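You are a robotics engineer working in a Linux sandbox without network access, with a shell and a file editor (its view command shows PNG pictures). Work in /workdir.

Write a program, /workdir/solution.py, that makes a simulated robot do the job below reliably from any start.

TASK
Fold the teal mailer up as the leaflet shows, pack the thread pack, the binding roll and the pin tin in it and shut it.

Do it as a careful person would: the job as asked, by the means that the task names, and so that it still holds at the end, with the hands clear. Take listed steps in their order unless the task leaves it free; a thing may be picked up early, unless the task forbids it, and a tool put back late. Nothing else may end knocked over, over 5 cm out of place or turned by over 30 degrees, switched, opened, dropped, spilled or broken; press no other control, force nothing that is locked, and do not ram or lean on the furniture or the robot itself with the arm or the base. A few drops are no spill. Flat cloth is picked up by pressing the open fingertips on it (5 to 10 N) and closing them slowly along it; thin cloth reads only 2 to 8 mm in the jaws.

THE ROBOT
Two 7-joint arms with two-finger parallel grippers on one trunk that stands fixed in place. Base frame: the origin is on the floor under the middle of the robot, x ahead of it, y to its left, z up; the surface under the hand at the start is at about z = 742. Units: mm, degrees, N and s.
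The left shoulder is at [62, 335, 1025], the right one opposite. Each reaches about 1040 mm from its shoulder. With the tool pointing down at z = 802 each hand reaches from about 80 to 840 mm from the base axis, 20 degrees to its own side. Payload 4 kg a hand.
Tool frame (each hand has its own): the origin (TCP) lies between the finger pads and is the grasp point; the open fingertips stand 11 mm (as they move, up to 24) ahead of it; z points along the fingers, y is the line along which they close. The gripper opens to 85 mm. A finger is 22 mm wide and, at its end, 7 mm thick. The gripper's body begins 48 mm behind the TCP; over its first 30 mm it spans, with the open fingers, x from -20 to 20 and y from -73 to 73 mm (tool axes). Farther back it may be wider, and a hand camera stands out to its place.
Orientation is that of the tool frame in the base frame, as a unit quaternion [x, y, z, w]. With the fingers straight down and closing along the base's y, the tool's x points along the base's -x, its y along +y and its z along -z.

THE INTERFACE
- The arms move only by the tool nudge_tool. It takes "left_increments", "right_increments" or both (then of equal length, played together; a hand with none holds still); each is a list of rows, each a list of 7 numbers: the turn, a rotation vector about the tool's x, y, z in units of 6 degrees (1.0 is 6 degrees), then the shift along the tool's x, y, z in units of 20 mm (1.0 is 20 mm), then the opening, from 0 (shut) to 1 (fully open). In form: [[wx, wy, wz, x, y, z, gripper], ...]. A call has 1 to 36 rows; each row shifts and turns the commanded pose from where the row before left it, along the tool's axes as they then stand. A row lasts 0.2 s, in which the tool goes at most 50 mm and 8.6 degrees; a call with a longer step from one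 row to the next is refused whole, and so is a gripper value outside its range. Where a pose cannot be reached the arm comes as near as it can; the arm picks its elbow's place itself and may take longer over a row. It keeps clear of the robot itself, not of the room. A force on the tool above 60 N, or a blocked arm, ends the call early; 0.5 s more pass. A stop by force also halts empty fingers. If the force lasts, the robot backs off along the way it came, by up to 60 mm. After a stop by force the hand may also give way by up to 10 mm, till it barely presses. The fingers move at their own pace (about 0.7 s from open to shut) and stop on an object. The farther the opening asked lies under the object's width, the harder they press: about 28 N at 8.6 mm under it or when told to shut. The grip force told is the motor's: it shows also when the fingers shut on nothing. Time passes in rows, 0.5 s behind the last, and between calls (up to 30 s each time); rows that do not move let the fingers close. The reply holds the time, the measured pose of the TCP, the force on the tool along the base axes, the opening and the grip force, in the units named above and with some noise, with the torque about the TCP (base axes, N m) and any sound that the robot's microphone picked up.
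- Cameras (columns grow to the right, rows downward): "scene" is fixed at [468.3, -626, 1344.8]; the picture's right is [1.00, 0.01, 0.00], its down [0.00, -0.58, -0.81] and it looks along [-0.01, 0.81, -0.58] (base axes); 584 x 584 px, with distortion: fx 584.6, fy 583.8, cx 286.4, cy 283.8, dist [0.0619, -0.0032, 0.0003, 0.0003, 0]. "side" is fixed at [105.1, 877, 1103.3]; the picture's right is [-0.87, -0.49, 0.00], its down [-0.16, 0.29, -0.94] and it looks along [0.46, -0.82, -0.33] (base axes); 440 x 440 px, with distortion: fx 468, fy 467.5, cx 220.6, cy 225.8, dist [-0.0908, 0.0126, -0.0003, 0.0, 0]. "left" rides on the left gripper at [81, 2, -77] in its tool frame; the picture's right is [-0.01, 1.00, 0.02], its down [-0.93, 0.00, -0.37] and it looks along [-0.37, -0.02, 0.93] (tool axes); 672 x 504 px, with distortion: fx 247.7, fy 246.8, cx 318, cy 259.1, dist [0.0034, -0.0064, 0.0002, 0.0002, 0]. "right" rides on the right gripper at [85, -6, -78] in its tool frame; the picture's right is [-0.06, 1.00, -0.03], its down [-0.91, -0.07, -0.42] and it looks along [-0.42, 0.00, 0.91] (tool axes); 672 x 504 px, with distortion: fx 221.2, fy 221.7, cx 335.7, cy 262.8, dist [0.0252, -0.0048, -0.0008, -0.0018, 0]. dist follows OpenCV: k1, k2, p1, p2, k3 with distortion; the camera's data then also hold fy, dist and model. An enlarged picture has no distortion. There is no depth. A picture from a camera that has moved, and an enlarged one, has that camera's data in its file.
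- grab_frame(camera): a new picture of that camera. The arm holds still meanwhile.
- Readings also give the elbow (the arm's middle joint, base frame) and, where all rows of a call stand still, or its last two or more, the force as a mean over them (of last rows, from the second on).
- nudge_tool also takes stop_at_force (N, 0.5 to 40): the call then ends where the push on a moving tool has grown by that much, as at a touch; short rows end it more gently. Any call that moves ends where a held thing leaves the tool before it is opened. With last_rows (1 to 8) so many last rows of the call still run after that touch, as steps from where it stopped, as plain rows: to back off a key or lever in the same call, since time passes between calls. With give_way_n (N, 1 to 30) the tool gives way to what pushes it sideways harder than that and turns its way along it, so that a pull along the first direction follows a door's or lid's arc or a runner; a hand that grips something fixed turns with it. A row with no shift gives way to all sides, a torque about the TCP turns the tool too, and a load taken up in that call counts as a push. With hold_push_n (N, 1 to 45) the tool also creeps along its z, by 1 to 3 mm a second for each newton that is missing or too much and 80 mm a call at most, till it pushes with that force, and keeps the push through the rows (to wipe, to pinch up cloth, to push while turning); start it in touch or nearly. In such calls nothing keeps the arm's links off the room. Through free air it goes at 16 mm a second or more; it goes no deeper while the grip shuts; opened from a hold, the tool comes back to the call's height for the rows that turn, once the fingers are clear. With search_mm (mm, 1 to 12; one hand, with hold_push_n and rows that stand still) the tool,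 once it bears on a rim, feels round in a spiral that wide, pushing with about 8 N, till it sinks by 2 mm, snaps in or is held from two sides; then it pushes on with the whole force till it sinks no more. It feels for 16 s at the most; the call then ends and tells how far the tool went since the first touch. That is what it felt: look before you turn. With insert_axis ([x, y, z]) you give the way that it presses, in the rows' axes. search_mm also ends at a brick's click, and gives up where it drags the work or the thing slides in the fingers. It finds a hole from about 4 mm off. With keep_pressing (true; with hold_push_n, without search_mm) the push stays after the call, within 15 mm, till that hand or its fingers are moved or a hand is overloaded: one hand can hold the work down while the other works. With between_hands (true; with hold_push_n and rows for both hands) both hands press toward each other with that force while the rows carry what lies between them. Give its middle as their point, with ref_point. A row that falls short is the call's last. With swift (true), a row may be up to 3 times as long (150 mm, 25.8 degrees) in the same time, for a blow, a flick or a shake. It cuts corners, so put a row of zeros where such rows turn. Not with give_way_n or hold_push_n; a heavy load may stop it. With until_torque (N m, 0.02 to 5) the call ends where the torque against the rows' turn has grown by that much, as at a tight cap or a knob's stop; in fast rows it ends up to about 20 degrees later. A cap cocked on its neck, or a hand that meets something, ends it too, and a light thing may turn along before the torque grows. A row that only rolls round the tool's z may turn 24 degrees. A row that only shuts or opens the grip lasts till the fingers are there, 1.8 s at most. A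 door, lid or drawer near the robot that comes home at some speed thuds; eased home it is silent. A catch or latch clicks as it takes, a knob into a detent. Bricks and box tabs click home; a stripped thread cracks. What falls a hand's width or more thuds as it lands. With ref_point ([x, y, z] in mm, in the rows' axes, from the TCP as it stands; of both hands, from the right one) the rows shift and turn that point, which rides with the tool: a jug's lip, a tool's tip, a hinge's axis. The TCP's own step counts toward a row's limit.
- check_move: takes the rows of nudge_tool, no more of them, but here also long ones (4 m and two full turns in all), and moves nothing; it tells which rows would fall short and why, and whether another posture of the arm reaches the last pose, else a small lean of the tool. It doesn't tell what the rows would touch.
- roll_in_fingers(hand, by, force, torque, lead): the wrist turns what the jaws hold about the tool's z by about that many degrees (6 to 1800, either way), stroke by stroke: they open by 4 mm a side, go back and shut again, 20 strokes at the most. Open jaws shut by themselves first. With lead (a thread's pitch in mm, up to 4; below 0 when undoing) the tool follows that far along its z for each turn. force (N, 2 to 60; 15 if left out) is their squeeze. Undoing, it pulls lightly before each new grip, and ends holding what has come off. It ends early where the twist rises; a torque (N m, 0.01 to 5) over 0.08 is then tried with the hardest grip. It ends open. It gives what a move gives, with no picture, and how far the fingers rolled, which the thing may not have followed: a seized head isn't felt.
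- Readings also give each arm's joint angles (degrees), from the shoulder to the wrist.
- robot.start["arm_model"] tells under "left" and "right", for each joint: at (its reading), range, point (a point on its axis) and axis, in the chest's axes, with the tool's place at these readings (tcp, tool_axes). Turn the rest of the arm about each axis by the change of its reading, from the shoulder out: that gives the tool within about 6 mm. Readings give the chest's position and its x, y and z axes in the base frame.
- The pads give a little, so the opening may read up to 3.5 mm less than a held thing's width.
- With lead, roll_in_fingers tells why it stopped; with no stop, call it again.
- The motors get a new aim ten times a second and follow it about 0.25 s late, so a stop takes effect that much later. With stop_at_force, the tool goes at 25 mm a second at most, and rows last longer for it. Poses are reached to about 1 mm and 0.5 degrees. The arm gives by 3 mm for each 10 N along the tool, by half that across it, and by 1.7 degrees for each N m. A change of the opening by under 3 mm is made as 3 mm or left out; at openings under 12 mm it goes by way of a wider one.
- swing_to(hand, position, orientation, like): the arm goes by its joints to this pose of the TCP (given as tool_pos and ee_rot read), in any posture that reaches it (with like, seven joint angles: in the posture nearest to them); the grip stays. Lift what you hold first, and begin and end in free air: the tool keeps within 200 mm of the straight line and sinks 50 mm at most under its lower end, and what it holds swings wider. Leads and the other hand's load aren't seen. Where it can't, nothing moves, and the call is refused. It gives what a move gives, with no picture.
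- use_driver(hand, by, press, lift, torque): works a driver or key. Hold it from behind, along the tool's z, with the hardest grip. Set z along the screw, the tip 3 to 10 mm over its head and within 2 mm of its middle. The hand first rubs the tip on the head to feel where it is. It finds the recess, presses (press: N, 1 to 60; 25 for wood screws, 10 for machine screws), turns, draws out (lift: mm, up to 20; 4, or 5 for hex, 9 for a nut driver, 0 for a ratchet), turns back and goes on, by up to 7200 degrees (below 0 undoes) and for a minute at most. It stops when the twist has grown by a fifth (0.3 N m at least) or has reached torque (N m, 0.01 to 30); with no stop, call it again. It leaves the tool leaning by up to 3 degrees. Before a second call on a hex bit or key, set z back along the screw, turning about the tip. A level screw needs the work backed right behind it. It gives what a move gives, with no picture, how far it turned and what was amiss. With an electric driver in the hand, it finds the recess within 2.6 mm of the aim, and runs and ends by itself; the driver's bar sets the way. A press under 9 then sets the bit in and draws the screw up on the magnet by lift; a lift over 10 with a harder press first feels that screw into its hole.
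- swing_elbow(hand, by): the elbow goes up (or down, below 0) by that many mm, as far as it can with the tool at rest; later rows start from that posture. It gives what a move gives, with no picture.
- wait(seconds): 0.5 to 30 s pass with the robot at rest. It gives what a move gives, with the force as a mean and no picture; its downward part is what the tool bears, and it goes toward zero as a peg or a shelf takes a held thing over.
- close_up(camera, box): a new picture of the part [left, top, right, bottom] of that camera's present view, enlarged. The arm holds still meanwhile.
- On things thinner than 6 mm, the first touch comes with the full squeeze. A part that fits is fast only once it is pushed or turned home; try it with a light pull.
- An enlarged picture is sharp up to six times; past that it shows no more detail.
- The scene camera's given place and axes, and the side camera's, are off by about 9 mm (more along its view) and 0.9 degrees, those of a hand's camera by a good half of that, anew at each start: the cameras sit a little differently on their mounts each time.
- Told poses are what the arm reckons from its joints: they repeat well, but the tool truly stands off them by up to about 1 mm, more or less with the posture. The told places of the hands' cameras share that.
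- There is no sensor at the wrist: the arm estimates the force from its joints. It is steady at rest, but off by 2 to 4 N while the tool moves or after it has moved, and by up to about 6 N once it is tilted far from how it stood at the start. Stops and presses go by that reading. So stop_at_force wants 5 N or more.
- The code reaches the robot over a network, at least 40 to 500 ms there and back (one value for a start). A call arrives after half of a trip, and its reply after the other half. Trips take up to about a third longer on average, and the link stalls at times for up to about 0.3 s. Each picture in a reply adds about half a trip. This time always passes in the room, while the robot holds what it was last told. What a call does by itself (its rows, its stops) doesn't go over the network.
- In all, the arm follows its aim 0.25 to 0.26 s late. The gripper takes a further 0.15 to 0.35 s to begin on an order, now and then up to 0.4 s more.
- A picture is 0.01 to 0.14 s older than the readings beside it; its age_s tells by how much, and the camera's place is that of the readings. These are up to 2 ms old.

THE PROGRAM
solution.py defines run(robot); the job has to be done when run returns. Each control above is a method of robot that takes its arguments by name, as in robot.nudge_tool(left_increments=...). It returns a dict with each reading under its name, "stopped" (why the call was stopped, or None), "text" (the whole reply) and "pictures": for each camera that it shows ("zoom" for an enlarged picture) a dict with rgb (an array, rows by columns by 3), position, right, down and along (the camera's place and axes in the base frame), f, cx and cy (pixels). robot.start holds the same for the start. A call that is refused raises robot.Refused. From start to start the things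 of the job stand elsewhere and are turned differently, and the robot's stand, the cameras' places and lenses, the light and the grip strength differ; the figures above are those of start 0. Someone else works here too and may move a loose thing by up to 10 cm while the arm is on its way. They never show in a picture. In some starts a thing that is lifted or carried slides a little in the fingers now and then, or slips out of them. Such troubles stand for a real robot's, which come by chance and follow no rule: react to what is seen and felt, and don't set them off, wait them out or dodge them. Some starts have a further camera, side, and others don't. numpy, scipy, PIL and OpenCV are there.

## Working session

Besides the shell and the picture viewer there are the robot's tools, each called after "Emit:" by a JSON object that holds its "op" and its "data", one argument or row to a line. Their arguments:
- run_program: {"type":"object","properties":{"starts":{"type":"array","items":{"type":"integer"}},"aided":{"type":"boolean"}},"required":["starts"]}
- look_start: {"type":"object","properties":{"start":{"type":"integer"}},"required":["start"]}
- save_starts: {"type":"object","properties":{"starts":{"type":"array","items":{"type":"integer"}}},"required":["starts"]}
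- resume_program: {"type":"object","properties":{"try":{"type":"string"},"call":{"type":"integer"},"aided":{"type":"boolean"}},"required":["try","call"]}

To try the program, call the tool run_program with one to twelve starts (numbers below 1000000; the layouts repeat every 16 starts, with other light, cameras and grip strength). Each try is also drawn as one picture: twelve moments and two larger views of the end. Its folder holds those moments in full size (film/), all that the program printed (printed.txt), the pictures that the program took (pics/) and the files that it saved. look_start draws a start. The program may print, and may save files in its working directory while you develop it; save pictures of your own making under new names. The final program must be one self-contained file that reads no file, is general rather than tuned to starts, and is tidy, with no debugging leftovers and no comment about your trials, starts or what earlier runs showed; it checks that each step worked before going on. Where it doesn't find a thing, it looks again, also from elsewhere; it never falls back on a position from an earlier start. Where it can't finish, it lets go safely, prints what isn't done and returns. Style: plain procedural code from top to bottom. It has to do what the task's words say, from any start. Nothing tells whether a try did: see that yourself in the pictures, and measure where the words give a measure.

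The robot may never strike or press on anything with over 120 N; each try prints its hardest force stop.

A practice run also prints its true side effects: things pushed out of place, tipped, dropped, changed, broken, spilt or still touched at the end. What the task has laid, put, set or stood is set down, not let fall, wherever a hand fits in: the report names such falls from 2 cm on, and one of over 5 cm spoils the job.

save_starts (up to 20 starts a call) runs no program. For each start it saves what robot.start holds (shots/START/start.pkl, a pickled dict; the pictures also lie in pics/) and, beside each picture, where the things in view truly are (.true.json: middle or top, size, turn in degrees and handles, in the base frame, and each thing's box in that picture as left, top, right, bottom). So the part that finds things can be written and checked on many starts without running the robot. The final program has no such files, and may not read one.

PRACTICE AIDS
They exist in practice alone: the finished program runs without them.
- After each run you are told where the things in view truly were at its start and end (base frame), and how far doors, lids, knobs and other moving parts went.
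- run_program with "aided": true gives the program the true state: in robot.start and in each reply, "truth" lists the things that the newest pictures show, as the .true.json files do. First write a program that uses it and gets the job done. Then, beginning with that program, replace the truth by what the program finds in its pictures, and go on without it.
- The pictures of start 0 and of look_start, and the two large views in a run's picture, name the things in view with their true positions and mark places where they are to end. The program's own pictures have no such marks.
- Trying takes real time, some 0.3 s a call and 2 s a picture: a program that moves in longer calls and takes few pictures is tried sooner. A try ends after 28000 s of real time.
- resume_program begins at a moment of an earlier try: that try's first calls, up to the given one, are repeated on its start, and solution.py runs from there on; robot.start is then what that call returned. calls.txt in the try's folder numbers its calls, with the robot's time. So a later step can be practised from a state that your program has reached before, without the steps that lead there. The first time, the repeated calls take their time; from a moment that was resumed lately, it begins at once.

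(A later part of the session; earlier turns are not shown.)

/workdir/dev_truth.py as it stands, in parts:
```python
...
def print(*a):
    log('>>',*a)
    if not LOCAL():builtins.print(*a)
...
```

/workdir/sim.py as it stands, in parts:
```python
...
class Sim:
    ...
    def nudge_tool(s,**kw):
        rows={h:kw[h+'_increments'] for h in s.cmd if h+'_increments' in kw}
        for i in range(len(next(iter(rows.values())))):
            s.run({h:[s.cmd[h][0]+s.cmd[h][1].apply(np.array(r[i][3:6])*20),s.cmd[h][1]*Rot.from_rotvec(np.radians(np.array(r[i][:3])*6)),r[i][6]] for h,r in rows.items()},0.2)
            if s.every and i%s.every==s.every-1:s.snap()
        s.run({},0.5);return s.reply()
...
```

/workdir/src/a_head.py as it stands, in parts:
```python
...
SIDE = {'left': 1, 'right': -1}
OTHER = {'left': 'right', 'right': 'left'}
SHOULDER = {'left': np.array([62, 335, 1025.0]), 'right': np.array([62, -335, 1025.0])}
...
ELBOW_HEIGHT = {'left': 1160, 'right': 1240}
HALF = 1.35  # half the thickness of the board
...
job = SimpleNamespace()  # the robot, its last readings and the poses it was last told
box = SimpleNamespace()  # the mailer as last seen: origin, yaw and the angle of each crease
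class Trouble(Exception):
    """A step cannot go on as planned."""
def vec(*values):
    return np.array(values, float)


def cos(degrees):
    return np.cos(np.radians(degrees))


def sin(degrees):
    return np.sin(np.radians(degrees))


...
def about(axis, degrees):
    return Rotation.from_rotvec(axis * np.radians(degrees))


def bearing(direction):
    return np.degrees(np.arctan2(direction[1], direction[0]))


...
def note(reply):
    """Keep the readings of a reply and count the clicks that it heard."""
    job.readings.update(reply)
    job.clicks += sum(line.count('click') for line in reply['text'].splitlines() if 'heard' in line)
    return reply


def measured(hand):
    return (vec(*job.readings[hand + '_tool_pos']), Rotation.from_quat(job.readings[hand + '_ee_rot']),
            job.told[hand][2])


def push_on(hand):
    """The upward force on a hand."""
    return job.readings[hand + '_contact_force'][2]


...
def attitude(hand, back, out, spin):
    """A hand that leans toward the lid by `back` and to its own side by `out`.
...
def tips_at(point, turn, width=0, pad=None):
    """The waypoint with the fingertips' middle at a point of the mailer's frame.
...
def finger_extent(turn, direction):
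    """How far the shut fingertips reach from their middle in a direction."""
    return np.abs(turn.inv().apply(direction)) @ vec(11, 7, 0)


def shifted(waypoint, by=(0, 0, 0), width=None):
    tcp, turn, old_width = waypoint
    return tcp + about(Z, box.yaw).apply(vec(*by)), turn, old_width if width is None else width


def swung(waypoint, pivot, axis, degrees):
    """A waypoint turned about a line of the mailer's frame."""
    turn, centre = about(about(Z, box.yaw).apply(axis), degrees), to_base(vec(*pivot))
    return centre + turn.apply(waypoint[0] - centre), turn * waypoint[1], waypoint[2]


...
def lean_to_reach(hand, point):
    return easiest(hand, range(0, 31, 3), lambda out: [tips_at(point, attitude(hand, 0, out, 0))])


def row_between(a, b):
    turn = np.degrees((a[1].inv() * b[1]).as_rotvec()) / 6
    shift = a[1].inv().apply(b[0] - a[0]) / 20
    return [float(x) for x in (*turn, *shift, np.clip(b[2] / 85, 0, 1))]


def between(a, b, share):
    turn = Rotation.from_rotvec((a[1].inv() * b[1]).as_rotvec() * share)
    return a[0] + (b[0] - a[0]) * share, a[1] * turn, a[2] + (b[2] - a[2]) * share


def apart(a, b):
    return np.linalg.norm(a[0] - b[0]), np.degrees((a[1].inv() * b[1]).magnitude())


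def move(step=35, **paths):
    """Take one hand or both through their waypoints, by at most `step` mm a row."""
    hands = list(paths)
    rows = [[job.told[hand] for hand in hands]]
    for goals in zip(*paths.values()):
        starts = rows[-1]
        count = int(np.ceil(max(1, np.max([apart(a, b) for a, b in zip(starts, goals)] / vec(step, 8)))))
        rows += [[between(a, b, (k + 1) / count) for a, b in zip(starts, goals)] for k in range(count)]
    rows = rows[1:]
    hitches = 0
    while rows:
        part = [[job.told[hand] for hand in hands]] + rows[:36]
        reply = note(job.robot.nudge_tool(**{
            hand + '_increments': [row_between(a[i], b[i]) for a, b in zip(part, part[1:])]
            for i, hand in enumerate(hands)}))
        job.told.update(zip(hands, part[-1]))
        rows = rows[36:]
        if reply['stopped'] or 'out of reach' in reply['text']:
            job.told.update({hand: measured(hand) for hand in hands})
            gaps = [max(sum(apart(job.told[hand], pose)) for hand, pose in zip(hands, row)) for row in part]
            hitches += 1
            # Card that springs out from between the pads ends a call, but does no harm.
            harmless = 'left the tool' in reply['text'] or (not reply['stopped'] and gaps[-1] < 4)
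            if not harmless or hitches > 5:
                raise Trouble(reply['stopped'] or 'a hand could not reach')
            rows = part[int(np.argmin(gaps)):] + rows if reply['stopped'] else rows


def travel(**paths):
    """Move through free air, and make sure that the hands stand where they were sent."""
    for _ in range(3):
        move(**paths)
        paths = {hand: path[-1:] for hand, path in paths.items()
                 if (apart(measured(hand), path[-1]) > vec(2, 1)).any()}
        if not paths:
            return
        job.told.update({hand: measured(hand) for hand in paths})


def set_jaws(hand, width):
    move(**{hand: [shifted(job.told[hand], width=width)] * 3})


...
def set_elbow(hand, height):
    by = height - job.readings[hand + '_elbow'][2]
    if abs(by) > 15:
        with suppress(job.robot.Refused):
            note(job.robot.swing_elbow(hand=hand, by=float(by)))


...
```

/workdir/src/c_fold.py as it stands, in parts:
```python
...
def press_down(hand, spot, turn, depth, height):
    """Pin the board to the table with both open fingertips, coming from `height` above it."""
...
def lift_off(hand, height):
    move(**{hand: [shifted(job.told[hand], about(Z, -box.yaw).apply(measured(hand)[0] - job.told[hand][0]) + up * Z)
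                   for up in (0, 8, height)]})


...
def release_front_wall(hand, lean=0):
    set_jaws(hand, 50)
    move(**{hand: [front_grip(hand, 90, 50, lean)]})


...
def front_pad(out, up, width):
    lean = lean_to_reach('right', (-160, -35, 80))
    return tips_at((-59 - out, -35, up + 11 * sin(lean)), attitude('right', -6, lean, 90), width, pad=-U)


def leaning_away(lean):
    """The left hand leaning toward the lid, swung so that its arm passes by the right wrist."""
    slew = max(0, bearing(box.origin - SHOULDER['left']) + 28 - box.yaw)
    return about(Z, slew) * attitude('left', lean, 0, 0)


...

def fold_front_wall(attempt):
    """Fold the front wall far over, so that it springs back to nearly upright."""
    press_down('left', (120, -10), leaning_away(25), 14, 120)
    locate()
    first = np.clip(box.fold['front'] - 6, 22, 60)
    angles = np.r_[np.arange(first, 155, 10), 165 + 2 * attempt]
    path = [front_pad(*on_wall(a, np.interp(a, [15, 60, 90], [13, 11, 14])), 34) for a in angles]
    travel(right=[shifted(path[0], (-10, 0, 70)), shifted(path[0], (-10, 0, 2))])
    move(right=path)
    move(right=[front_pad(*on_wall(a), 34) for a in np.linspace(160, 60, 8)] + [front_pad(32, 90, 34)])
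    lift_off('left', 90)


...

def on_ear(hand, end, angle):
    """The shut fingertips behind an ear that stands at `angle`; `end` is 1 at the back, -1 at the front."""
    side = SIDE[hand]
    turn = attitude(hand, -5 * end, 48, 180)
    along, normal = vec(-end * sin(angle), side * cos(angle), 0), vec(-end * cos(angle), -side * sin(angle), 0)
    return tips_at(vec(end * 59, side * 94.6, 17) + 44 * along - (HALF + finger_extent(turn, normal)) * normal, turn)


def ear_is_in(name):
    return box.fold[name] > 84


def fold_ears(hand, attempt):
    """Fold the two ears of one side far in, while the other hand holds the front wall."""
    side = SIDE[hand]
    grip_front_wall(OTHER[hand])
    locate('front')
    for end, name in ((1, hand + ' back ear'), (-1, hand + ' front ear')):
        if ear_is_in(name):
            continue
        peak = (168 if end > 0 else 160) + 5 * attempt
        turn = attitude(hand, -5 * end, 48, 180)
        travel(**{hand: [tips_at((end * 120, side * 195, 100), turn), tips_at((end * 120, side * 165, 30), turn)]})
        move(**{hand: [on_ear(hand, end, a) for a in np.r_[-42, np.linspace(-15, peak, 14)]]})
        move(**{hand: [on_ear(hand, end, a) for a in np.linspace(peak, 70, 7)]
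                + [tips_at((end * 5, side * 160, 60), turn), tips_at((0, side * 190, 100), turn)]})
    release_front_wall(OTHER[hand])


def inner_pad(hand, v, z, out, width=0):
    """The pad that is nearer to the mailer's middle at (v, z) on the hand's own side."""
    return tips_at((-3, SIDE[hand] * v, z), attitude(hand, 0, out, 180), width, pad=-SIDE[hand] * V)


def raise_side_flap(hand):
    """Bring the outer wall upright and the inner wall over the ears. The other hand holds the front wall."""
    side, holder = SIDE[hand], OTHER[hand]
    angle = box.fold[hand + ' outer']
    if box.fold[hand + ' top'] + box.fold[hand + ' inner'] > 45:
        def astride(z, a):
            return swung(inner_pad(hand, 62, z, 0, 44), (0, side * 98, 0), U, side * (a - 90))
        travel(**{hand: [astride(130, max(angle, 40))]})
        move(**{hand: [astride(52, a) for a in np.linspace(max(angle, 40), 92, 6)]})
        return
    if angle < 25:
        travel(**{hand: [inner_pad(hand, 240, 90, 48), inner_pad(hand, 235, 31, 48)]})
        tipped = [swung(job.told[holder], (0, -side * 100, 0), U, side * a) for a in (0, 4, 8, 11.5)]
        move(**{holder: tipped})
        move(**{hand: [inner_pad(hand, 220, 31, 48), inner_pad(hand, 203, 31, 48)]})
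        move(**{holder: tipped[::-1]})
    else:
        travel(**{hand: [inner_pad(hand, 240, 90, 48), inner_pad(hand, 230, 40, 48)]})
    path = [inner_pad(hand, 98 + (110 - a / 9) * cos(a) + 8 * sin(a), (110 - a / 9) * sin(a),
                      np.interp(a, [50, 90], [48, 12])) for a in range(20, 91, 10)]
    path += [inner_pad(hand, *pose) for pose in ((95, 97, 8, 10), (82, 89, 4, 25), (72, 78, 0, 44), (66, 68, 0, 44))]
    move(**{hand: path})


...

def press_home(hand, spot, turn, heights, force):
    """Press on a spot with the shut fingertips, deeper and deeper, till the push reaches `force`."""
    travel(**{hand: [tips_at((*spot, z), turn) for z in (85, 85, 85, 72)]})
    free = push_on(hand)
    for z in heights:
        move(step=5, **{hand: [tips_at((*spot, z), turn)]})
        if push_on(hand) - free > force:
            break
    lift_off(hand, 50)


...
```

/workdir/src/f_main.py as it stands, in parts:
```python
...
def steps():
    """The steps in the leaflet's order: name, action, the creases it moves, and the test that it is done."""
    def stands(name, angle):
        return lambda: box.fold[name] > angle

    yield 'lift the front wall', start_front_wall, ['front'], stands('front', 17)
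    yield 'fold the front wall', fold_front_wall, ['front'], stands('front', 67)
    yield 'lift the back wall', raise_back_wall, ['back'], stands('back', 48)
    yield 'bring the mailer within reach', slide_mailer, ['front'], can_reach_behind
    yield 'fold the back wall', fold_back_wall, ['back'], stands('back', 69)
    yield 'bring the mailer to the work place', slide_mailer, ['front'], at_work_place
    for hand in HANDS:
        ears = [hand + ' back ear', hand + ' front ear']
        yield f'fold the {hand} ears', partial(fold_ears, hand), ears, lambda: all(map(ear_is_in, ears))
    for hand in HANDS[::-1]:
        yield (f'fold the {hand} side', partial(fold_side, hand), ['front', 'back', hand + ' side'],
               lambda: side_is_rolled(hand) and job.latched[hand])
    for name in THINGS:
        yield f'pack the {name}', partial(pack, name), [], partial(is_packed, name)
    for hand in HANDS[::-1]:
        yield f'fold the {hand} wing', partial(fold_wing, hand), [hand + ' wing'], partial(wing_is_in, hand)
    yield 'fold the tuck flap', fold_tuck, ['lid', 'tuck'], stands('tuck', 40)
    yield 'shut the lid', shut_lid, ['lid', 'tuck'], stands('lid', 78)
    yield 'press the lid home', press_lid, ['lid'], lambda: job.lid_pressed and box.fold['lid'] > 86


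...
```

```bash
cd /workdir && cat sim.py | cut -c1-260; cat x1.py
```

```text
"""own rough physics model of mailer + two floating grippers, same API subset as the robot"""
import mujoco,numpy as np,cv2,os,sys,glob
from scipy.spatial.transform import Rotation as Rot
from scipy.spatial import ConvexHull
T=2.7
def rect(a,b,c,d): return [(a,c),(b,c),(b,d),(a,d)]
def panels():
    P={'':(None,None,None,rect(-59,59,-98,98),0)}
    P['front wall']=('',(-59,0),(0,1),rect(-118.5,-59,-95,95),190)
    P['back wall']=('',(59,0),(0,-1),rect(59,118,-95,95),190)
    P['lid']=('back wall',(118,0),(0,-1),rect(118,232.5,-87,87),174)
    arc=[(263.5+22*np.sin(a),61+22*np.cos(a)) for a in np.radians([0,30,60,90])]
    P['tuck flap']=('lid',(232.5,0),(0,-1),[(232.5,-83),(232.5,83)]+arc+[(u,-v) for u,v in arc[::-1]],166)
    for s,n in((1,'left '),(-1,'right ')):
        m=lambda q:[(u,s*v) for u,v in q]
        ear=[(61.5,94.6),(61.5,147),(65,150),(100,150),(114,125),(115.5,94.6)]
        P[n+'front ear']=('front wall',(-88,s*94.6),(s,0),m([(-u,v) for u,v in ear]),54)
        P[n+'back ear']=('back wall',(88,s*94.6),(s,0),m(ear),54)
        P[n+'outer wall']=('',(0,s*98),(s,0),m([(-59,98),(59,98),(60.3,106),(60.3,157),(-60.3,157),(-60.3,106)]),118)
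        P[n+'wall top']=(n+'outer wall',(0,s*157),(s,0),m(rect(-56,56,157,163.8)),112)
        P[n+'inner wall']=(n+'wall top',(0,s*163.8),(s,0),m([(-56,163.8),(56,163.8),(53.5,221),(-53.5,221)]),112)
        P[n+'lid wing']=('lid',(172,s*87),(s,0),m([(120.5,87),(122,95),(128,106),(140,119),(160,133),(185,140),(208,138),(225.5,87)]),105)
    return P
def prism(poly,x0,x1): return [(x,y,z) for y,z in poly for x in(x0,x1)]
def ring(r,z,rx=None): return [((rx or r)*np.cos(a),r*np.sin(a),z) for a in np.radians(np.arange(0,360,22.5))]
def bar(a,b,r): return [(p[0]+r*np.cos(t),p[1]+r*np.sin(t)) for p in(a,b) for t in np.radians(np.arange(0,360,45))]
def box(c,h,ry=0): return (Rot.from_euler('y',ry,degrees=True).apply([(i*h[0],j*h[1],k*h[2]) for i in(-1,1) for j in(-1,1) for k in(-1,1)])+c).tolist()
FIXED={'palm':prism([(-38,-78),(-16,-64),(16,-64),(38,-78),(38,-95),(-38,-95)],-28,28)+ring(38,-125),'wrist':ring(40,-122)+ring(47,-140)+ring(47,-310),
 'cam':box((88,0,-94),(13,13,15),-22),'arm':box((60,0,-108),(24,6,4),-25),'lump':box((-47,0,-122),(11,15,22)),'vis':box((66,0,-156),(20,45,15))}
def finger_parts():  # name:(origin y,z, verts rel. origin) at the open state
    return {'link':((13.2,-77.5),prism(bar((0,0),(37,44),5.5),-19.5,19.5)),
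     'pad':((50.2,-33.5),prism(rect(-7.7,-0.7,7,44.5),-11,11)),
     'fol':((50.2,-33.5),prism([(-1,35),(2.5,35),(6.5,24),(6.5,0),(-1,0)],-8,8)),
     'fol2':((50.2,-33.5),prism(bar((0,0),(18,-6.5),6),-13.5,13.5)),
     'drv':((30.6,-83.5),prism(bar((0,0),(31.5,-3.8),6),-12,12)),
     'cpl':((62.1,-87.3),prism(bar((0,0),(6.1,47.3),5.5),-6,6))}
def hand_meshes(w):
    out=[np.array(v,float) for v in FIXED.values()];F=finger_parts()
    ph=np.arctan2(37,44)-np.arcsin((37-(85-w)/2)/57.5)
    rot=lambda v,a:Rot.from_rotvec([a,0,0]).apply(v)
    J=rot([0,37,44],ph)+[0,13.2,-77.5];D=rot([0,31.5,-3.8],ph)+[0,30.6,-83.5];d=J+[0,18,-6.5]-D
    q=[rot(F['link'][1],ph)+[0,13.2,-77.5],F['pad'][1]+J,F['fol'][1]+J,F['fol2'][1]+J,rot(F['drv'][1],ph)+[0,30.6,-83.5],rot(F['cpl'][1],np.arctan2(6.1,47.3)-np.arctan2(d[1],d[2]))+D]
    return out+q+[x*[1,-1,1] for x in q]
f3=lambda v:' '.join(f'{x/1000:.6f}' for x in np.ravel(v))
class Refused(Exception):pass
class Sim:
    Refused=Refused
    def __init__(s,c=(437,127,734),yaw=0,k=0.13/190,yl=1.0,ratio=0.62,mu=0.35,state=None,items=False):
        s.P=panels();s.yl=yl;s.ratio=ratio;assets=[];s.shots=[]
        def mesh(n,v): assets.append(f'<mesh name="{n}" vertex="{f3(v)}"/>');return n
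        def body(n,org):
            par,piv,ax,poly,L=s.P[n];piv=np.array(piv or(0,0),float);nm=n or 'base'
            x=f'<body name="{nm}" pos="{f3(list(piv-org)+[0])}">' if n else f'<body name="base" pos="{f3([c[0],c[1],c[2]+T/2])}" euler="0 0 {np.radians(yaw)}"><freejoint/>'
            if n:x+=f'<joint name="{n}" axis="{ax[0]} {ax[1]} 0" stiffness="{k*L/0.3}" damping="{k*L*0.02}" armature="4e-5" frictionloss="{k*L*0.13}" solreffriction="0.004 1" solimpfriction=".9999 .9999 .001" range="{RANGE[0]} {RANGE[1] if "top" not in n and "
            x+=f'<geom name="{nm}" type="mesh" mesh="{mesh(nm,[(u-piv[0],v-piv[1],z) for u,v in poly for z in(-T/2,T/2)])}" density="180" friction="{mu}" contype="1" conaffinity="7" rgba=".1 .55 .55 1"/>'
            return x+''.join(body(m,piv) for m in s.P if s.P[m][0]==n)+'</body>'
        W=body('',np.zeros(2));eq='';act=''
        for h,bit in(('left',2),('right',4)):
            g=lambda n,v,fr=0.6,m=0.02:f'<geom name="{h}_{n}" type="mesh" mesh="{mesh(h+n,v)}" mass="{m}" friction="{fr}" contype="{bit}" conaffinity="{6-bit}" rgba="{".9 .9 .9" if n in("wrist","vis") else ".35 .35 .35" if "pad" not in n else ".7 .4 .3"} 1"/>'
            W+=f'<body name="{h}" gravcomp="1"><joint type="free" name="{h}"/><inertial pos="0 0 0" mass="2" diaginertia=".02 .02 .02"/>'+''.join(g(n,v) for n,v in FIXED.items())
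            F=finger_parts()
            for sg in(1,-1):
                V=lambda n:np.array(F[n][1])*[1,sg,1];t=f'{h}{sg}'
                J=lambda n:f'<joint name="{t}{n}" axis="{sg} 0 0" armature="0.002" damping="0.05"/>'
                W+=f'<body gravcomp="1" pos="{f3([0,sg*13.2,-77.5])}">{J("a")}{g(f"link{sg}",V("link"))}<body gravcomp="1" pos="{f3([0,sg*37,44])}">{J("b")}{g(f"pad{sg}",V("pad"),0.7)}{g(f"fol{sg}",V("fol"))}{g(f"folb{sg}",V("fol2"))}</body></body>'
                W+=f'<body gravcomp="1" pos="{f3([0,sg*30.6,-83.5])}">{J("c")}{g(f"drv{sg}",V("drv"))}<body gravcomp="1" pos="{f3([0,sg*31.5,-3.8])}">{g(f"cpl{sg}",V("cpl"))}</body></body>'
                eq+=f'<joint joint1="{t}b" joint2="{t}a" polycoef="0 -1 0 0 0" solref="0.004 1" solimp=".99 .999 .001"/><joint joint1="{t}c" joint2="{t}a" solref="0.004 1"/>'
            eq+=f'<joint joint1="{h}-1a" joint2="{h}1a" solref="0.004 1" solimp=".99 .999 .001"/>';act+=f'<position name="{h}" joint="{h}1a" kp="150" kv="2" forcerange="-3.2 3.2"/>';W+='</body>'
        ex=''.join(f'<pair geom1="{a} {b} ear" geom2="{g}" solref="0.004 1" solimp=".99 .995 .001" friction=".35 .35 0 0 0"/>' for a in('left','right') for b in('front','back') for g in('base',a+' outer wall'))
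        if items:
            for i,(p,hs) in enumerate((((4,55),(43,21,14)),((4,-55),(31,20,10)),((4,0),(24,24,15)))):
                q=Rot.from_euler('z',yaw,degrees=True).apply([p[0],p[1],T+hs[2]])+c
                W+=f'<body name="item{i}" pos="{f3(q)}" euler="0 0 {np.radians(yaw)}"><freejoint/><geom name="item{i}" type="mesh" mesh="{mesh(f"item{i}",box((0,0,0),hs))}" mass="0.03" friction="0.5" conaffinity="7" rgba=".9 .7 .1 1"/></body>'
        s.m=m=mujoco.MjModel.from_xml_string(f'<mujoco><compiler angle="radian"/><option timestep="0.002" integrator="implicitfast" cone="elliptic" impratio="10"><flag multiccd="enable"/></option><default><geom solref="0.006 1" solimp=".98 .99 .001"/></default
        s.d=d=mujoco.MjData(m);s.c=np.array(c,float);s.yaw=yaw
        s.J=[n for n in s.P if n];s.qa=np.array([m.joint(n).qposadr[0] for n in s.J]);s.locked=set();s.ty=np.array([k*s.P[n][4] for n in s.J]);s.pm=np.zeros(len(s.J));s.ji=[m.joint(n).id for n in s.J]
        s.cmd={'left':[np.array([480,250,1030.]),Rot.from_quat([0,1,0,0]),1],'right':[np.array([480,-200,1030.]),Rot.from_quat([0,1,0,0]),1]}
        s.F={h:np.zeros(3) for h in s.cmd};s.hit={}
        for h in s.cmd:s.put(h)
        if state:
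            d.qpos[:len(state['q'])]=state['q'];m.qpos_spring[s.qa]=state['sp'];s.cmd={h:list(v) for h,v in state['cmd'].items()};d.time=state['t'];s.pm=state['pm'];plastic(m.qpos_spring[s.qa],d.qpos[s.qa],s)
            for n in state['lock']:s.lock(n)
        mujoco.mj_forward(m,d);s.start=s.reply()
    def state(s): return dict(q=s.d.qpos.copy(),sp=s.m.qpos_spring[s.qa].copy(),cmd={h:list(v) for h,v in s.cmd.items()},lock=set(s.locked),t=s.d.time,pm=s.pm.copy())
    def lock(s,n):
        s.locked.add(n)
        for p in('outer wall','wall top','inner wall'):
            j=s.m.joint(n+p);s.m.jnt_range[j.id]=np.radians([89,91]);s.m.jnt_solref[j.id]=[.004,1]
    def put(s,h):
        a=s.m.joint(h).qposadr[0];s.d.qpos[a:a+3]=s.cmd[h][0]/1000;s.d.qpos[a+3:a+7]=np.roll(s.cmd[h][1].as_quat(),1)
    def run(s,new,dt):
        m,d=s.m,s.d;n=int(dt/0.002);e=np.zeros(3);H=[]
        for i,h in enumerate(s.cmd):
            a=s.cmd[h];b=new.get(h,a);t=np.arange(1,n+1)[:,None]/n
            H.append((h,i,m.joint(h).qposadr[0],m.joint(h).dofadr[0],(a[0]+(b[0]-a[0])*t)/1000,np.roll((a[1]*Rot.from_rotvec(t*(a[1].inv()*b[1]).as_rotvec())).as_quat(),1,1).copy(),np.arctan2(37,44)-np.arcsin((37-42.5*(1-(a[2]+(b[2]-a[2])*t[:,0])))/57.5)))
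            m.dof_damping[H[-1][3]:H[-1][3]+6]=[110]*3+[1.6]*3
        for k in range(n):
            for h,i,qa,da,p,q,g in H:
                s.F[h]=d.qfrc_applied[da:da+3]=2100*(p[k]-d.qpos[qa:qa+3]);mujoco.mju_subQuat(e,q[k],d.qpos[qa+3:qa+7]);d.qfrc_applied[da+3:da+6]=30*e;d.ctrl[i]=g[k]
            mujoco.mj_step(m,d)
            if k%5==0:
                q=d.qpos[s.qa];m.qpos_spring[s.qa]=plastic(m.qpos_spring[s.qa],q,s)
            if k%25==0:
                for nn in('left ','right '):
                    if nn not in s.locked:
                        b=d.body(nn+'inner wall');sg=1 if nn=='left ' else -1
                        X=(b.xpos+b.xmat.reshape(3,3)@[0,sg*.057,0]-d.body('base').xpos)@d.body('base').xmat.reshape(3,3)*1000
                        if abs(sg*X[1]-91)<2 and X[2]<4:s.lock(nn);s.sound.append('heard: click')
                f=np.zeros(6)
                for i in range(d.ncon):
                    c=d.contact[i];a,b=m.geom(c.geom1).name,m.geom(c.geom2).name
                    if (a=='table' and '_' not in b) or (('pad' in a)!=('pad' in b) and ('_' in a)!=('_' in b)):continue
                    mujoco.mj_contactForce(m,d,i,f)
                    if f[0]>(0.5 if '_' in a+b else 3):s.hit[a,b]=max(s.hit.get((a,b),0),f[0])
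        s.cmd.update(new)
    sound=[]
    def reply(s):
        d=s.d;r={'clock':d.time,'stopped':None,'pictures':{}}
        for h in s.cmd:
            b=d.body(h);r[h+'_tool_pos']=list(b.xpos*1000);r[h+'_ee_rot']=list(np.roll(b.xquat,-1));r[h+'_contact_force']=list(-s.F[h]);r[h+'_joint angles']=[0]*7;r[h+'_elbow']=[0,0,1160 if h=='left' else 1240];r[h+'_finger_force']=abs(d.actuator(h).force[0])*
            r[h+'_width']=85-2*(37-57.5*np.sin(np.arctan2(37,44)-d.joint(h+'1a').qpos[0]))
        b=d.body('base');M=b.xmat.reshape(3,3)
        r['truth']=[dict(name='teal mailer',centre=list(b.xpos*1000),yaw=np.degrees(np.arctan2(M[1,0],M[0,0]))-90,tilt=np.degrees(np.arccos(min(1,M[2,2]))),foot_top_z=[s.c[2]])]+[dict(name='teal mailer '+n,now=np.degrees(d.joint(n).qpos[0])) for n in s.J]
        r['text']='\n'.join(['clock']+s.sound+[f'{a}/{b} {f:.0f}' for (a,b),f in s.hit.items()]);s.hit={};s.sound=[]
        return r
    def nudge_tool(s,**kw):
        rows={h:kw[h+'_increments'] for h in s.cmd if h+'_increments' in kw}
        for i in range(len(next(iter(rows.values())))):
            s.run({h:[s.cmd[h][0]+s.cmd[h][1].apply(np.array(r[i][3:6])*20),s.cmd[h][1]*Rot.from_rotvec(np.radians(np.array(r[i][:3])*6)),r[i][6]] for h,r in rows.items()},0.2)
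            if s.every and i%s.every==s.every-1:s.snap()
        s.run({},0.5);return s.reply()
    every=0
    def wait(s,seconds): s.run({},min(seconds,0.5));return s.reply()
    def swing_to(s,hand,position,orientation,like=None):
        s.cmd[hand][:2]=[np.array(position),Rot.from_quat(orientation)];s.put(hand);return s.wait(0.2)
    def swing_elbow(s,**k):return s.reply()
    view=(200,30)
    def snap(s,view=None,sz=400,span=420):
        az,el=np.radians(view or s.view);az+=np.radians(s.yaw);e=np.array([np.cos(az)*np.cos(el),np.sin(az)*np.cos(el),np.sin(el)]);r=np.array([-np.sin(az),np.cos(az),0]);dn=np.cross(r,e);B=np.c_[r,dn,e]
        im=np.full((sz,sz,3),(170,200,220),np.uint8);Z=np.full((sz,sz),-1e9);m,d=s.m,s.d;yy,xx=np.mgrid[:sz,:sz];ID=np.zeros((sz,sz),int)
        for g in range(1,m.ngeom):
            k=m.geom_dataid[g];v=m.mesh_vert[m.mesh_vertadr[k]:][:m.mesh_vertnum[k]]@d.geom_xmat[g].reshape(3,3).T+d.geom_xpos[g]
            v=(v*1000-s.c-[0,0,70])@B*sz/span+[sz/2,sz/2,0];hl=ConvexHull(v)
            for t,q in zip(hl.simplices,hl.equations):
                if q[2]<0.02:continue
                a=np.clip(v[t,:2].min(0).astype(int),0,sz);b=np.clip(v[t,:2].max(0).astype(int)+2,0,sz)
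                if (b<=a).any():continue
                sl=np.s_[a[1]:b[1],a[0]:b[0]];mk=np.zeros(Z[sl].shape,np.uint8);cv2.fillConvexPoly(mk,np.round((v[t,:2]-a)*16).astype(np.int32),1,shift=4)
                z=np.minimum(-(q[0]*xx[sl]+q[1]*yy[sl]+q[3])/q[2],v[t,2].max());mk=(mk>0)&(z>Z[sl]);Z[sl][mk]=z[mk];ID[sl][mk]=g
                im[sl][mk]=np.clip(m.geom_rgba[g,2::-1]*255*(0.85+0.45*(q[:3]@[.45,-.75,.45])),0,255)
        im[(ID!=np.roll(ID,1,0))|(ID!=np.roll(ID,1,1))]//=2
        cv2.putText(im,f'{d.time:.1f}',(3,14),0,.5,(0,0,255));s.shots.append(im)
    def save(s,cols=4):
        ims=s.shots
        if not ims:return
        cols=min(cols,len(ims));ims=ims+[ims[0]*0]*(-len(ims)%cols);cv2.imwrite('/workdir/pics/a.jpg',np.vstack([np.hstack(ims[i:i+cols]) for i in range(0,len(ims),cols)]))
RANGE=(-0.5,3.1,3.1)
def plastic(rest,q,s):
    s.pm=np.maximum(s.pm,abs(rest));e=np.minimum(np.radians(17)+0.8*s.pm,np.radians(70))*s.yl
    s.m.jnt_stiffness[s.ji]=s.ty/e
    return np.clip(rest,q-e,q+e/2)
def X(robot):
    use_truth();dev_init(robot);v=D.verbose=1;take_posture()
    global rep
    rep0=rep;rep=lambda *a:None
    turn=leaning_away(32)
    travel(left=[tips_at((14,-30,120),turn,85)]);set_elbow('left',1130)
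    press_down('left',(14,-30),turn,18,120)
    def st():
        note(job.robot.wait(seconds=0.5));R=job.readings;h='right';o,y,f=true_state()
        return f"tip{to_box(measured(h)[0]+measured(h)[1].apply(Z*tips_ahead(R[h+'_width'])))} f{about(Z,-box.yaw).apply(R[h+'_contact_force']).round()} du{to_box(o)[0]:.1f} F{f['front']:.1f}"
    def P(kind,ln,w):
        if kind=='pad':return lambda out,up:tips_at((-59-out,-50,up),attitude('right',-ln,0,90),w,pad=-U)
        return lambda out,up:tips_at((-70-out,-50,up),attitude('right',-ln,0,0),w)
    for kind,ln,w,down,push in [('pad',6,51,6,14),('pad',6,51,6,9),('pad',6,51,11,14),('pad',6,51,11,20),('pad',3.5,60,10,9),('pad',3.5,60,10,14),('pad',3.5,60,10,20),('side',0,40,10,9),('side',0,40,10,14),('side',0,40,10,20),('side',2,40,10,14),('side',0,0,10,14)]:
        p=P(kind,ln,w)
        try:
            travel(right=[p(70,30)]);locate();travel(right=[p(67.5,12)])
            move(right=[p(*a) for a in [(67.5,4),(66.5,-down),(60.5,-down),(59.5-push/2,-down),(59.5-push,-down)]]);a=st()
            move(right=[p(59.5*cos(a)-push,59.5*sin(a)) for a in (0,4,8,12)]);b=st()
            move(right=[p(62,12),p(70,15)])
            log(kind,ln,w,down,push,'|',a,'|',b)
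        except Trouble as e:log(kind,e);let_go();break
```

```bash
cd /workdir && for s in 2 11; do W=150 ./lg "029_start$s" | awk '/== fold_side right 0/{p=1} /== fold_side right 1/{p=0} p'; echo; done; ls runs | tail -20
```

```text
== fold_side right 0 call 183
grip_front_w t370 l[-58,45,36] f[0,1,3] w3 | F=90 y=221
raise_side_f t378 l[-59,52,47] f[1,-1,-0] w3 | lo=11 y=223 tilt=11
raise_side_f t381 l[-60,44,37] f[-1,1,3] w3 | lo=1 ro=17 rt=8 ri=7 y=221 tilt=0
raise_side_f t385 r[-1,-87,72] f[-1,-1,4] w45 | rfe=90 rbe=98 ro=90 rt=50 ri=26
release_fron t388 l[-58,45,91] f[-0,-1,-1] w50 | ri=29
square_walls t391 l[6,95,62] f[4,1,11] w86 |
square_walls t404 l[0,95,54] f[-5,-0,14] w50 | F=92 B=85 lw=8 rbe=90 rt=54
roll_inner_w t405 r[-2,-87,38] f[0,-0,2] w45 | rt=68 ri=69
roll_inner_w t407 r[-2,-84,17] f[-1,0,1] w34 | ri=84
roll_inner_w t409 r[-2,-92,12] f[0,2,-0] w15 | ri=106
roll_inner_w t411 r[-2,-95,16] f[1,3,-0] w9 | ri=111
roll_inner_w t413 r[-1,-95,12] f[-4,-6,16] w9 |
set_jaws t416 r[-0,-96,13] f[1,-0,0] w34 | rt=64 ri=102
travel t417 r[-2,-94,86] f[0,0,-1] w34 | ro=88 rt=56 ri=89
travel t419 r[-2,-93,72] f[-1,-0,-1] w0 | ri=84
press_home t420 r[-2,-94,64] f[-2,-2,11] w0 | ri=74
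press_home t422 r[-2,-93,63] f[-3,-3,15] w0 | rt=65 ri=69
press_home t423 r[-1,-92,62] f[-3,-2,16] w0 | rt=74
lift_off t424 r[-1,-93,112] f[1,0,-0] w0 | rt=58 ri=71
   ! ['stopped in row 4 (left hand): the held thing left the tool; the commanded pose is now the measured one']
lift_off t427 l[2,94,104] f[0,0,-1] w47 | F=74 B=72 lid=-1 rfe=88 rbe=87 ro=52 rt=41 ri=64 x=434

== fold_side right 0 call 199
grip_front_w t402 l[-58,45,36] f[-1,-1,3] w3 | F=90 y=225
raise_side_f t410 l[-58,52,46] f[-1,-1,5] w3 | lo=12 y=228 tilt=12
raise_side_f t413 l[-59,44,36] f[-3,-2,8] w3 | lo=1 ro=18 rt=8 ri=7 y=226 tilt=0
raise_side_f t417 r[-1,-87,72] f[2,0,3] w46 | rfe=90 rbe=98 ro=90 rt=51 ri=18
set_jaws t419 l[-59,44,39] f[-2,-2,5] w50 | F=82
square_walls t423 l[7,96,61] f[2,-1,17] w87 | ri=20
square_walls t440 l[1,96,54] f[-5,-2,18] w50 | F=92 B=83 lw=13 rbe=90 rt=60 ri=18
roll_inner_w t441 r[-3,-87,38] f[0,2,2] w46 | rt=69 ri=71
roll_inner_w t442 r[-2,-84,16] f[-0,1,1] w34 | ri=84
roll_inner_w t444 r[-3,-92,12] f[-2,3,-1] w15 | ri=104
roll_inner_w t446 r[-3,-95,15] f[-1,3,-2] w9 | lbe=85 ri=111
roll_inner_w t448 r[-2,-95,11] f[-5,-4,17] w9 | lfe=85
lift_off t450 r[-2,-96,12] f[-2,1,-1] w9 | x=435 y=224
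set_jaws t452 r[-1,-95,12] f[-0,2,0] w34 | rt=63 ri=101
travel t453 r[-2,-95,86] f[-1,-0,-2] w34 | B=85 lbe=83 rfe=88 rbe=88 ro=52 rt=40 ri=64
travel t455 r[-2,-93,72] f[-1,-0,-1] w0 | rt=42 ri=69
press_home t456 r[-2,-92,62] f[-2,1,8] w0 | lfe=83 lw=11 rbe=90 rt=45 ri=75
press_home t457 r[-2,-91,61] f[-2,2,14] w0 | rbe=92
press_home t458 r[-2,-91,61] f[-3,0,17] w0 |
lift_off t460 r[-2,-91,111] f[-0,0,-3] w0 | rbe=87 rt=40 ri=64
   ! ['stopped in row 4 (left hand): the held thing left the tool; the commanded pose is now the measured one']
lift_off t462 l[3,94,101] f[-3,-2,2] w48 | F=74 B=71 lw=13

023_start9
024_start9
025_start4
026_start4
027_start4
028_start11
028_start14
028_start2
028_start5
028_start6
028_start8
029_start11
029_start14
029_start2
029_start5
029_start6
029_start8
030_start11
030_start6
030_start8
```

```bash
cd /workdir && python3 - <<'E'
import re
p='src/a_head.py';s=open(p).read()
a=s.index("def move(step=35");b=s.index("def travel(")
s=s[:a]+'''def move(step=35, **paths):
    """Take one hand or both through their waypoints, by at most `step` mm a row."""
    hands, goals = list(paths), list(zip(*paths.values()))
    hitches = 0
    while goals:
        rows = [[job.told[hand] for hand in hands]]
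        for goal in goals:
            legs = list(zip(rows[-1], goal))
            count = int(np.ceil(max(1, np.max([apart(a, b) for a, b in legs] / vec(step, 8)))))
            rows += [[between(a, b, (k + 1) / count) for a, b in legs] for k in range(count)]
        rows, goals = rows[:37], rows[37:]
        reply = note(job.robot.nudge_tool(**{
            hand + '_increments': [row_between(a[i], b[i]) for a, b in zip(rows, rows[1:])]
            for i, hand in enumerate(hands)}))
        job.told.update(zip(hands, rows[-1]))
        if reply['stopped'] or 'out of reach' in reply['text']:
            job.told.update({hand: measured(hand) for hand in hands})
            gaps = [max(sum(apart(job.told[hand], pose)) for hand, pose in zip(hands, row)) for row in rows]
            hitches += 1
            # Card that springs out from between the pads ends a call, but does no harm.
            harmless = 'left the tool' in reply['text'] or (not reply['stopped'] and gaps[-1] < 4)
            if not harmless or hitches > 5:
                raise Trouble(reply['stopped'] or 'a hand could not reach')
            if reply['stopped']:
                goals = rows[int(np.argmin(gaps)):] + goals


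'''+s[b:]
open(p,'w').write(s)

p='src/c_fold.py';s=open(p).read()
s=s.replace('''    lean = lean_to_reach('right', (-160, -35, 80))
    return tips_at((-59 - out, -35, up + 11 * sin(lean)), attitude('right', -6, lean, 90), width, pad=-U)
''','''    return tips_at((-59 - out, -50, up), attitude('right', -6, 0, 90), width, pad=-U)
''')
a=s.index("def leaning_away(");b=s.index("def fold_front_wall(")
s=s[:a]+'''def pin_behind(spot, lean, depth):
    """Pin the blank with the left hand, leaning toward the lid and swung so that its arm passes by the right one."""
    turn = about(Z, max(0, bearing(box.origin - SHOULDER['left']) + 28 - box.yaw)) * attitude('left', lean, 0, 0)
    travel(left=[tips_at((*spot, 120), turn, 85)])
    set_elbow('left', ELBOW_HEIGHT['left'] - 30)
    press_down('left', spot, turn, depth, 60)
    locate()


def start_front_wall(attempt):
    """Push a pad against the edge of the flat front wall and lift it by that edge."""
    pin_behind((14, -30), 32, 18)
    down, push = 7 + attempt, 12 + attempt
    travel(right=[front_pad(67.5, 80, 51), front_pad(67.5, 12, 51)])
    move(right=[front_pad(67.5, 4, 51)] + [front_pad(out, -down, 51) for out in (66.5, 60.5, 59.5 - push / 2, 59.5 - push)])
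    path = [(59.5 * cos(a) - np.interp(a, [20, 60], [push, 6]), 59.5 * sin(a) - np.interp(a, [0, 45], [0, 4]))
            for a in (0, 4, 8, 12, 16, 22, 30, 38, 46, 54, 62)]
    move(right=[front_pad(out, up, 51) for out, up in path + [(36, 47), (52, 32), (68, 20), (72, 70)]])
    lift_off('left', 90)


'''+s[b:]
s=s.replace('''    press_down('left', (120, -10), leaning_away(25), 14, 120)
    locate()
''','''    pin_behind((120, -25), 25, 14)
''')
a=s.index("def on_ear(");b=s.index("def ear_is_in(")
s=s[:a]+'''def on_ear(hand, end, angle):
    """The shut fingertips behind an ear that stands at `angle`; `end` is 1 at the back, -1 at the front."""
    side = SIDE[hand]
    turn = attitude(hand, -5 * end, 48, 180)
    wall = about(end * V, 90 - box.fold['back' if end > 0 else 'front'])
    along, normal = wall.apply([(-end * sin(angle), side * cos(angle), 0), (-end * cos(angle), -side * sin(angle), 0)])
    root = vec(end * 59, side * 94.6, 0) + wall.apply(17 * Z)
    return tips_at(root + 44 * along - (HALF + finger_extent(turn, normal)) * normal, turn)


'''+s[b:]
open(p,'w').write(s)
E
grep -n "lean_to_reach" src/*.py; python3 -c "
import numpy as np
c=lambda a:np.cos(np.radians(a));s=lambda a:np.sin(np.radians(a))
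for B in (62,70,80):
  t=90-B
  for a in (-42,-30,-15,0,30):
    al=np.array([-s(a),c(a),0]);n=np.array([-c(a),-s(a),0]);p=44*al-12*n+[0,0,17]
    print(B,a,np.round([59+p[0]*c(t)+p[2]*s(t),94.6+p[1],-p[0]*s(t)+p[2]*c(t)],1))
"
```

```text
src/a_head.py:143:def lean_to_reach(hand, point):
src/c_fold.py:23:                   attitude(hand, -lean, lean_to_reach(hand, (-110, SIDE[hand] * 45, 105)), 90), width)
src/c_fold.py:121:    turn = about(Z, -0.6 * max(0, box.yaw)) * attitude('right', -15, lean_to_reach('right', (-95, -20, 120)), 180)
62 -42 [100.9 119.3  -3. ]
62 -30 [ 95.6 126.7  -0.2]
62 -15 [ 87.3 134.    4.2]
62 0 [ 77.6 138.6   9.4]
62 30 [ 56.7 138.7  20.5]
70 -42 [100.9 119.3   2.9]
70 -30 [ 95.3 126.7   4.9]
70 -15 [ 86.4 134.    8.1]
70 0 [ 76.1 138.6  11.9]
70 30 [ 53.9 138.7  19.9]
80 -42 [ 99.7 119.3  10.1]
80 -30 [ 93.9 126.7  11.1]
80 -15 [ 84.6 134.   12.8]
80 0 [ 73.8 138.6  14.7]
80 30 [ 50.5 138.7  18.8]
```

```bash
cd /workdir && python3 - <<'E'
p='src/c_fold.py';s=open(p).read()
s=s.replace('''    root = vec(end * 59, side * 94.6, 0) + wall.apply(17 * Z)
    return tips_at(root + 44 * along - (HALF + finger_extent(turn, normal)) * normal, turn)
''','''    u, v, z = vec(end * 59, side * 94.6, 0) + wall.apply(17 * Z) + 44 * along - (HALF + finger_extent(turn, normal)) * normal
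    return tips_at((u, v, max(z, 15)), turn)
''')
s=s.replace('''        peak = (168 if end > 0 else 160) + 5 * attempt
''','''        peak = 164 + 5 * attempt
''')
a=s.index("def raise_side_flap(");b=s.index("def press_home(")
s=s[:a]+'''def outer_pad(hand, v, z, out, width):
    return tips_at((-3, SIDE[hand] * v, z), attitude(hand, 0, out, 180), width, pad=SIDE[hand] * V)


def raise_side_flap(hand):
    """Bring the outer wall upright and the inner wall over the ears. The other hand holds the front wall."""
    side, holder = SIDE[hand], OTHER[hand]
    angle = box.fold[hand + ' outer']
    if box.fold[hand + ' top'] + box.fold[hand + ' inner'] > 45:
        path = [outer_pad(hand, 98 + 50 * cos(a) + HALF, 50 * sin(a), min(55, 122 - a), 30)
                for a in np.linspace(max(angle, 40) - 15, 90, 6)]
        travel(**{hand: [shifted(path[0], (0, side * 50, 70)), shifted(path[0], (0, side * 30, 15))]})
        move(**{hand: path + [outer_pad(hand, 100, 52, 0, 37)]})
        return
    if angle < 25:
        travel(**{hand: [inner_pad(hand, 240, 90, 48), inner_pad(hand, 235, 31, 48)]})
        tipped = [swung(job.told[holder], (0, -side * 100, 0), U, side * a) for a in (0, 4, 8, 11.5)]
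        move(**{holder: tipped})
        move(**{hand: [inner_pad(hand, 220, 31, 48), inner_pad(hand, 203, 31, 48)]})
        move(**{holder: tipped[::-1]})
    else:
        travel(**{hand: [inner_pad(hand, 240, 90, 48), inner_pad(hand, 230, 40, 48)]})
    path = [inner_pad(hand, 98 + (110 - a / 9) * cos(a) + 8 * sin(a), (110 - a / 9) * sin(a),
                      np.interp(a, [50, 90], [48, 12])) for a in range(20, 91, 10)]
    path += [inner_pad(hand, *pose) for pose in ((95, 97, 8, 10), (82, 89, 4, 25), (72, 78, 0, 44), (66, 68, 0, 44))]
    move(**{hand: path})


def square_walls(hand):
    """Draw the back and the front wall upright by the top edges of the two ears on the hand's side."""
    back = box.fold['back']
    corner_u, corner_z = 59 + 55 * cos(back) - 30 * sin(back), HALF + 55 * sin(back) + 30 * cos(back)
    v = 95 + 27 * cos(np.mean([box.fold[f'{hand} {end} ear'] for end in ('front', 'back')]))

    def back_pad(u, z, lean=0, width=85):
        return tips_at((u, SIDE[hand] * v, z), attitude(hand, lean, 2, 90), width, pad=U)

    release_front_wall(hand)
    hook = max(corner_u + 3, 42.5)
    travel(**{hand: [back_pad(hook, 88, 4)]})
    move(step=8, **{hand: [back_pad(hook, corner_z + 4, 4), back_pad(hook, corner_z - 6, 4), back_pad(42.5, 54, 3)]})
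    move(**{hand: [back_pad(width / 2, z, 0, width) for width, z in ((85, 53), (74, 51), (63, 49), (52, 47))]})


def roll_inner_wall(hand):
    """Crease the wall's top, wipe the inner wall down with one finger and pinch it till its tabs are at their slots."""
    clicks, free = job.clicks, push_on(hand)
    astride = outer_pad(hand, 101, 57, 20, 30)
    move(**{hand: [astride, outer_pad(hand, 100.5, 59, 25, 15), outer_pad(hand, 100.5, 50, 25, 15)]})
    move(**{hand: [outer_pad(hand, 100.5, 56, 25, 15), astride] + [inner_pad(hand, 66, z, 0, 44) for z in (52, 45, 35)]})
    if push_on(hand) - free > 18:
        raise Trouble('the inner wall does not roll in')
    move(**{hand: [inner_pad(hand, 66, 25, 0, 38), inner_pad(hand, 67, 16, 0, 34)]})
    move(**{hand: [inner_pad(hand, 100 - width, z, out, width) for width, z, out in
                   ((30, 13, 0), (27, 12, 0), (24, 12, 1), (21, 12, 2), (18, 12, 4), (15, 12.5, 4), (15, 12.5, 4))]})
    move(**{hand: [inner_pad(hand, 89.5, 14, 0, 10.5)] * 2})
    if job.clicks == clicks:
        move(step=5, **{hand: [inner_pad(hand, v, z, 0, 10.5) for v, z in ((93, 18), (94, 6), (89.5, 8))]})
    set_jaws(hand, 34)
    travel(**{hand: [tips_at((-3, SIDE[hand] * 94, 85), attitude(hand, 0, 0, 180), 34)]})


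'''+s[b:]
open(p,'w').write(s)
p='src/f_main.py';s=open(p).read()
s=s.replace("stands('front', 67)","stands('front', 66)").replace("stands('back', 69)","stands('back', 66)")
open(p,'w').write(s)
E
time ./loc2 nH 'do("right side","left side");save("nJ")' | cut -c1-220
```

```text
== fold_side right 0 call 2
travel t163 l[-59,45,106] f[0,0,0] w60 | F=88 B=74 lfe=96 lbe=98 lw=8 rfe=96 rbe=98 x=430 y=220 yaw=11
raise_side_f t169 l[-59,53,46] f[-0,-0,-0] w2 | lo=9 y=223 tilt=11
   ! ['right inner wall/right_fol1 1']
raise_side_f t171 l[-59,45,36] f[-0,1,0] w2 | lo=1 ro=17 rt=9 ri=8 y=220 tilt=1
   ! ['right inner wall/right_fol1 1']
raise_side_f t175 r[-3,-88,69] f[-0,-1,2] w44 | rbe=101 ro=91 rt=63 ri=19
   ! ['left lid wing/left_folb-1 1']
square_walls t180 l[-1,92,61] f[-2,0,10] w85 | B=82 lid=-3 lw=4 rbe=98 rt=65 ri=17
   ! ['left lid wing/left_folb-1 2', 'base/left front ear 5', 'base/right front ear 5', 'left lid wing/left_drv-1 1', 'base/left back ear 4', 'base/right back ear 3']
square_walls t181 l[-1,92,56] f[-1,1,18] w52 | F=91 B=91 lid=-7 lw=1
   ! ['left lid wing/left_drv-1 1']
roll_inner_w t182 r[-3,-94,63] f[0,-2,21] w15 | ro=87 ri=10
   ! ['left lid wing/left_drv-1 1', 'right front ear/right outer wall 4', 'right back ear/right outer wall 4', 'right back ear/right wall top 3']
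roll_inner_w t184 r[-3,-88,36] f[0,1,3] w44 | rbe=96 ro=91 rt=107 ri=28
   ! ['left lid wing/left_drv-1 1', 'base/left front ear 3', 'base/right front ear 4', 'right back ear/right outer wall 3']
roll_inner_w t185 r[-3,-83,17] f[0,1,1] w34 | lfe=94 ri=46
   ! ['left lid wing/left_drv-1 1', 'base/right inner wall 3']
roll_inner_w t187 r[-3,-91,12] f[0,3,-1] w15 | rfe=91 rbe=91 rt=99 ri=75
   ! ['heard: click', 'left lid wing/left_drv-1 1', 'base/right inner wall 4']
roll_inner_w t188 r[-3,-94,14] f[0,2,-1] w11 | rt=90 ri=90
   ! ['left lid wing/left_drv-1 1']
   ! ['left lid wing/left_drv-1 1']
   ! ['left lid wing/left_drv-1 1']
   ! ['left lid wing/left_drv-1 1']
press_home t192 r[-3,-93,62] f[-0,0,10] w-0 |
   ! ['left lid wing/left_drv-1 1']
press_home t193 r[-3,-93,61] f[-0,0,18] w-0 |
   ! ['left lid wing/left_drv-1 1']
   ! ['left lid wing/left_drv-1 1']
lift_off t196 l[-0,92,106] f[0,0,0] w52 | B=89 lid=-4
== fold_side left 0 call 27
raise_side_f t207 r[-59,-53,46] f[-0,0,-0] w2 | F=89 y=218 tilt=11
   ! ['left inner wall/left_fol-1 2']
raise_side_f t209 r[-59,-45,36] f[-0,-1,-0] w2 | B=87 lo=17 lt=9 li=8 y=220 tilt=1
   ! ['left inner wall/left_fol-1 1']
raise_side_f t213 l[-3,89,69] f[-0,1,2] w44 | lo=91 lt=66 li=15
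roll_inner_w t214 l[-3,94,64] f[0,2,22] w15 | lo=87 li=9
   ! ['left front ear/left outer wall 6', 'left back ear/left wall top 4']
roll_inner_w t216 l[-3,88,36] f[0,-1,3] w44 | lbe=91 lo=90 lt=106 li=28
roll_inner_w t217 l[-3,84,17] f[0,0,2] w34 | lfe=91 lt=104 li=48
roll_inner_w t219 l[-3,92,12] f[-0,-1,-0] w15 | lfe=89 lbe=89 lt=99 li=74
   ! ['heard: click', 'base/left inner wall 5']
roll_inner_w t220 l[-3,95,14] f[0,-0,-0] w11 | lt=89 li=89
press_home t224 l[-3,93,62] f[-0,-0,10] w-0 |
press_home t225 l[-3,93,62] f[-0,-0,18] w-0 |
set_jaws t227 r[-59,-45,42] f[0,-1,5] w50 | lid=-1 x=433
real	0m6.672s
user	0m6.515s
sys	0m0.144s
```

```bash
cd /workdir && time ./drun 2>&1 | tail -40 | cut -c1-200
```

```text
0 [400. 280.  11.] sw[65, 53] t531 fold_sidel(l7:3)
1 [430. 220.  11.] sw[72, 58] t534
2 [430. 220.  11.] sw[71, 57] t539
3 [430. 220.  11.] sw[71, 57] t533 fold_front_wall(lelbow:-4)
4 [410. 275.  11.] sw[70, 54] t531
5 [445. 220.  11.] sw[70, 56] t541 fold_tuck(relbow:-55)
6 [420. 280.  11.] sw[63, 51] t535 fold_sidel(l7:1)
7 [430. 220.  11.] sw[70, 56] t536
8 [420. 250.  11.] sw[65, 54] t533
9 [430. 220.  11.] sw[66, 55] t538
10 [410. 260.  11.] sw[65, 55] t531
11 [430. 220.  11.] sw[69, 57] t536 fold_front_wall(lelbow:-7) raise_back_wall(lelbow:1)
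12 [430. 260.  11.] sw[70, 55] t535
13 [430. 275.  11.] sw[69, 54] t531
14 [430. 220.  11.] sw[71, 57] t542
15 [440. 260.  11.] sw[66, 55] t537
real	0m23.464s
user	0m46.067s
sys	0m0.103s
```

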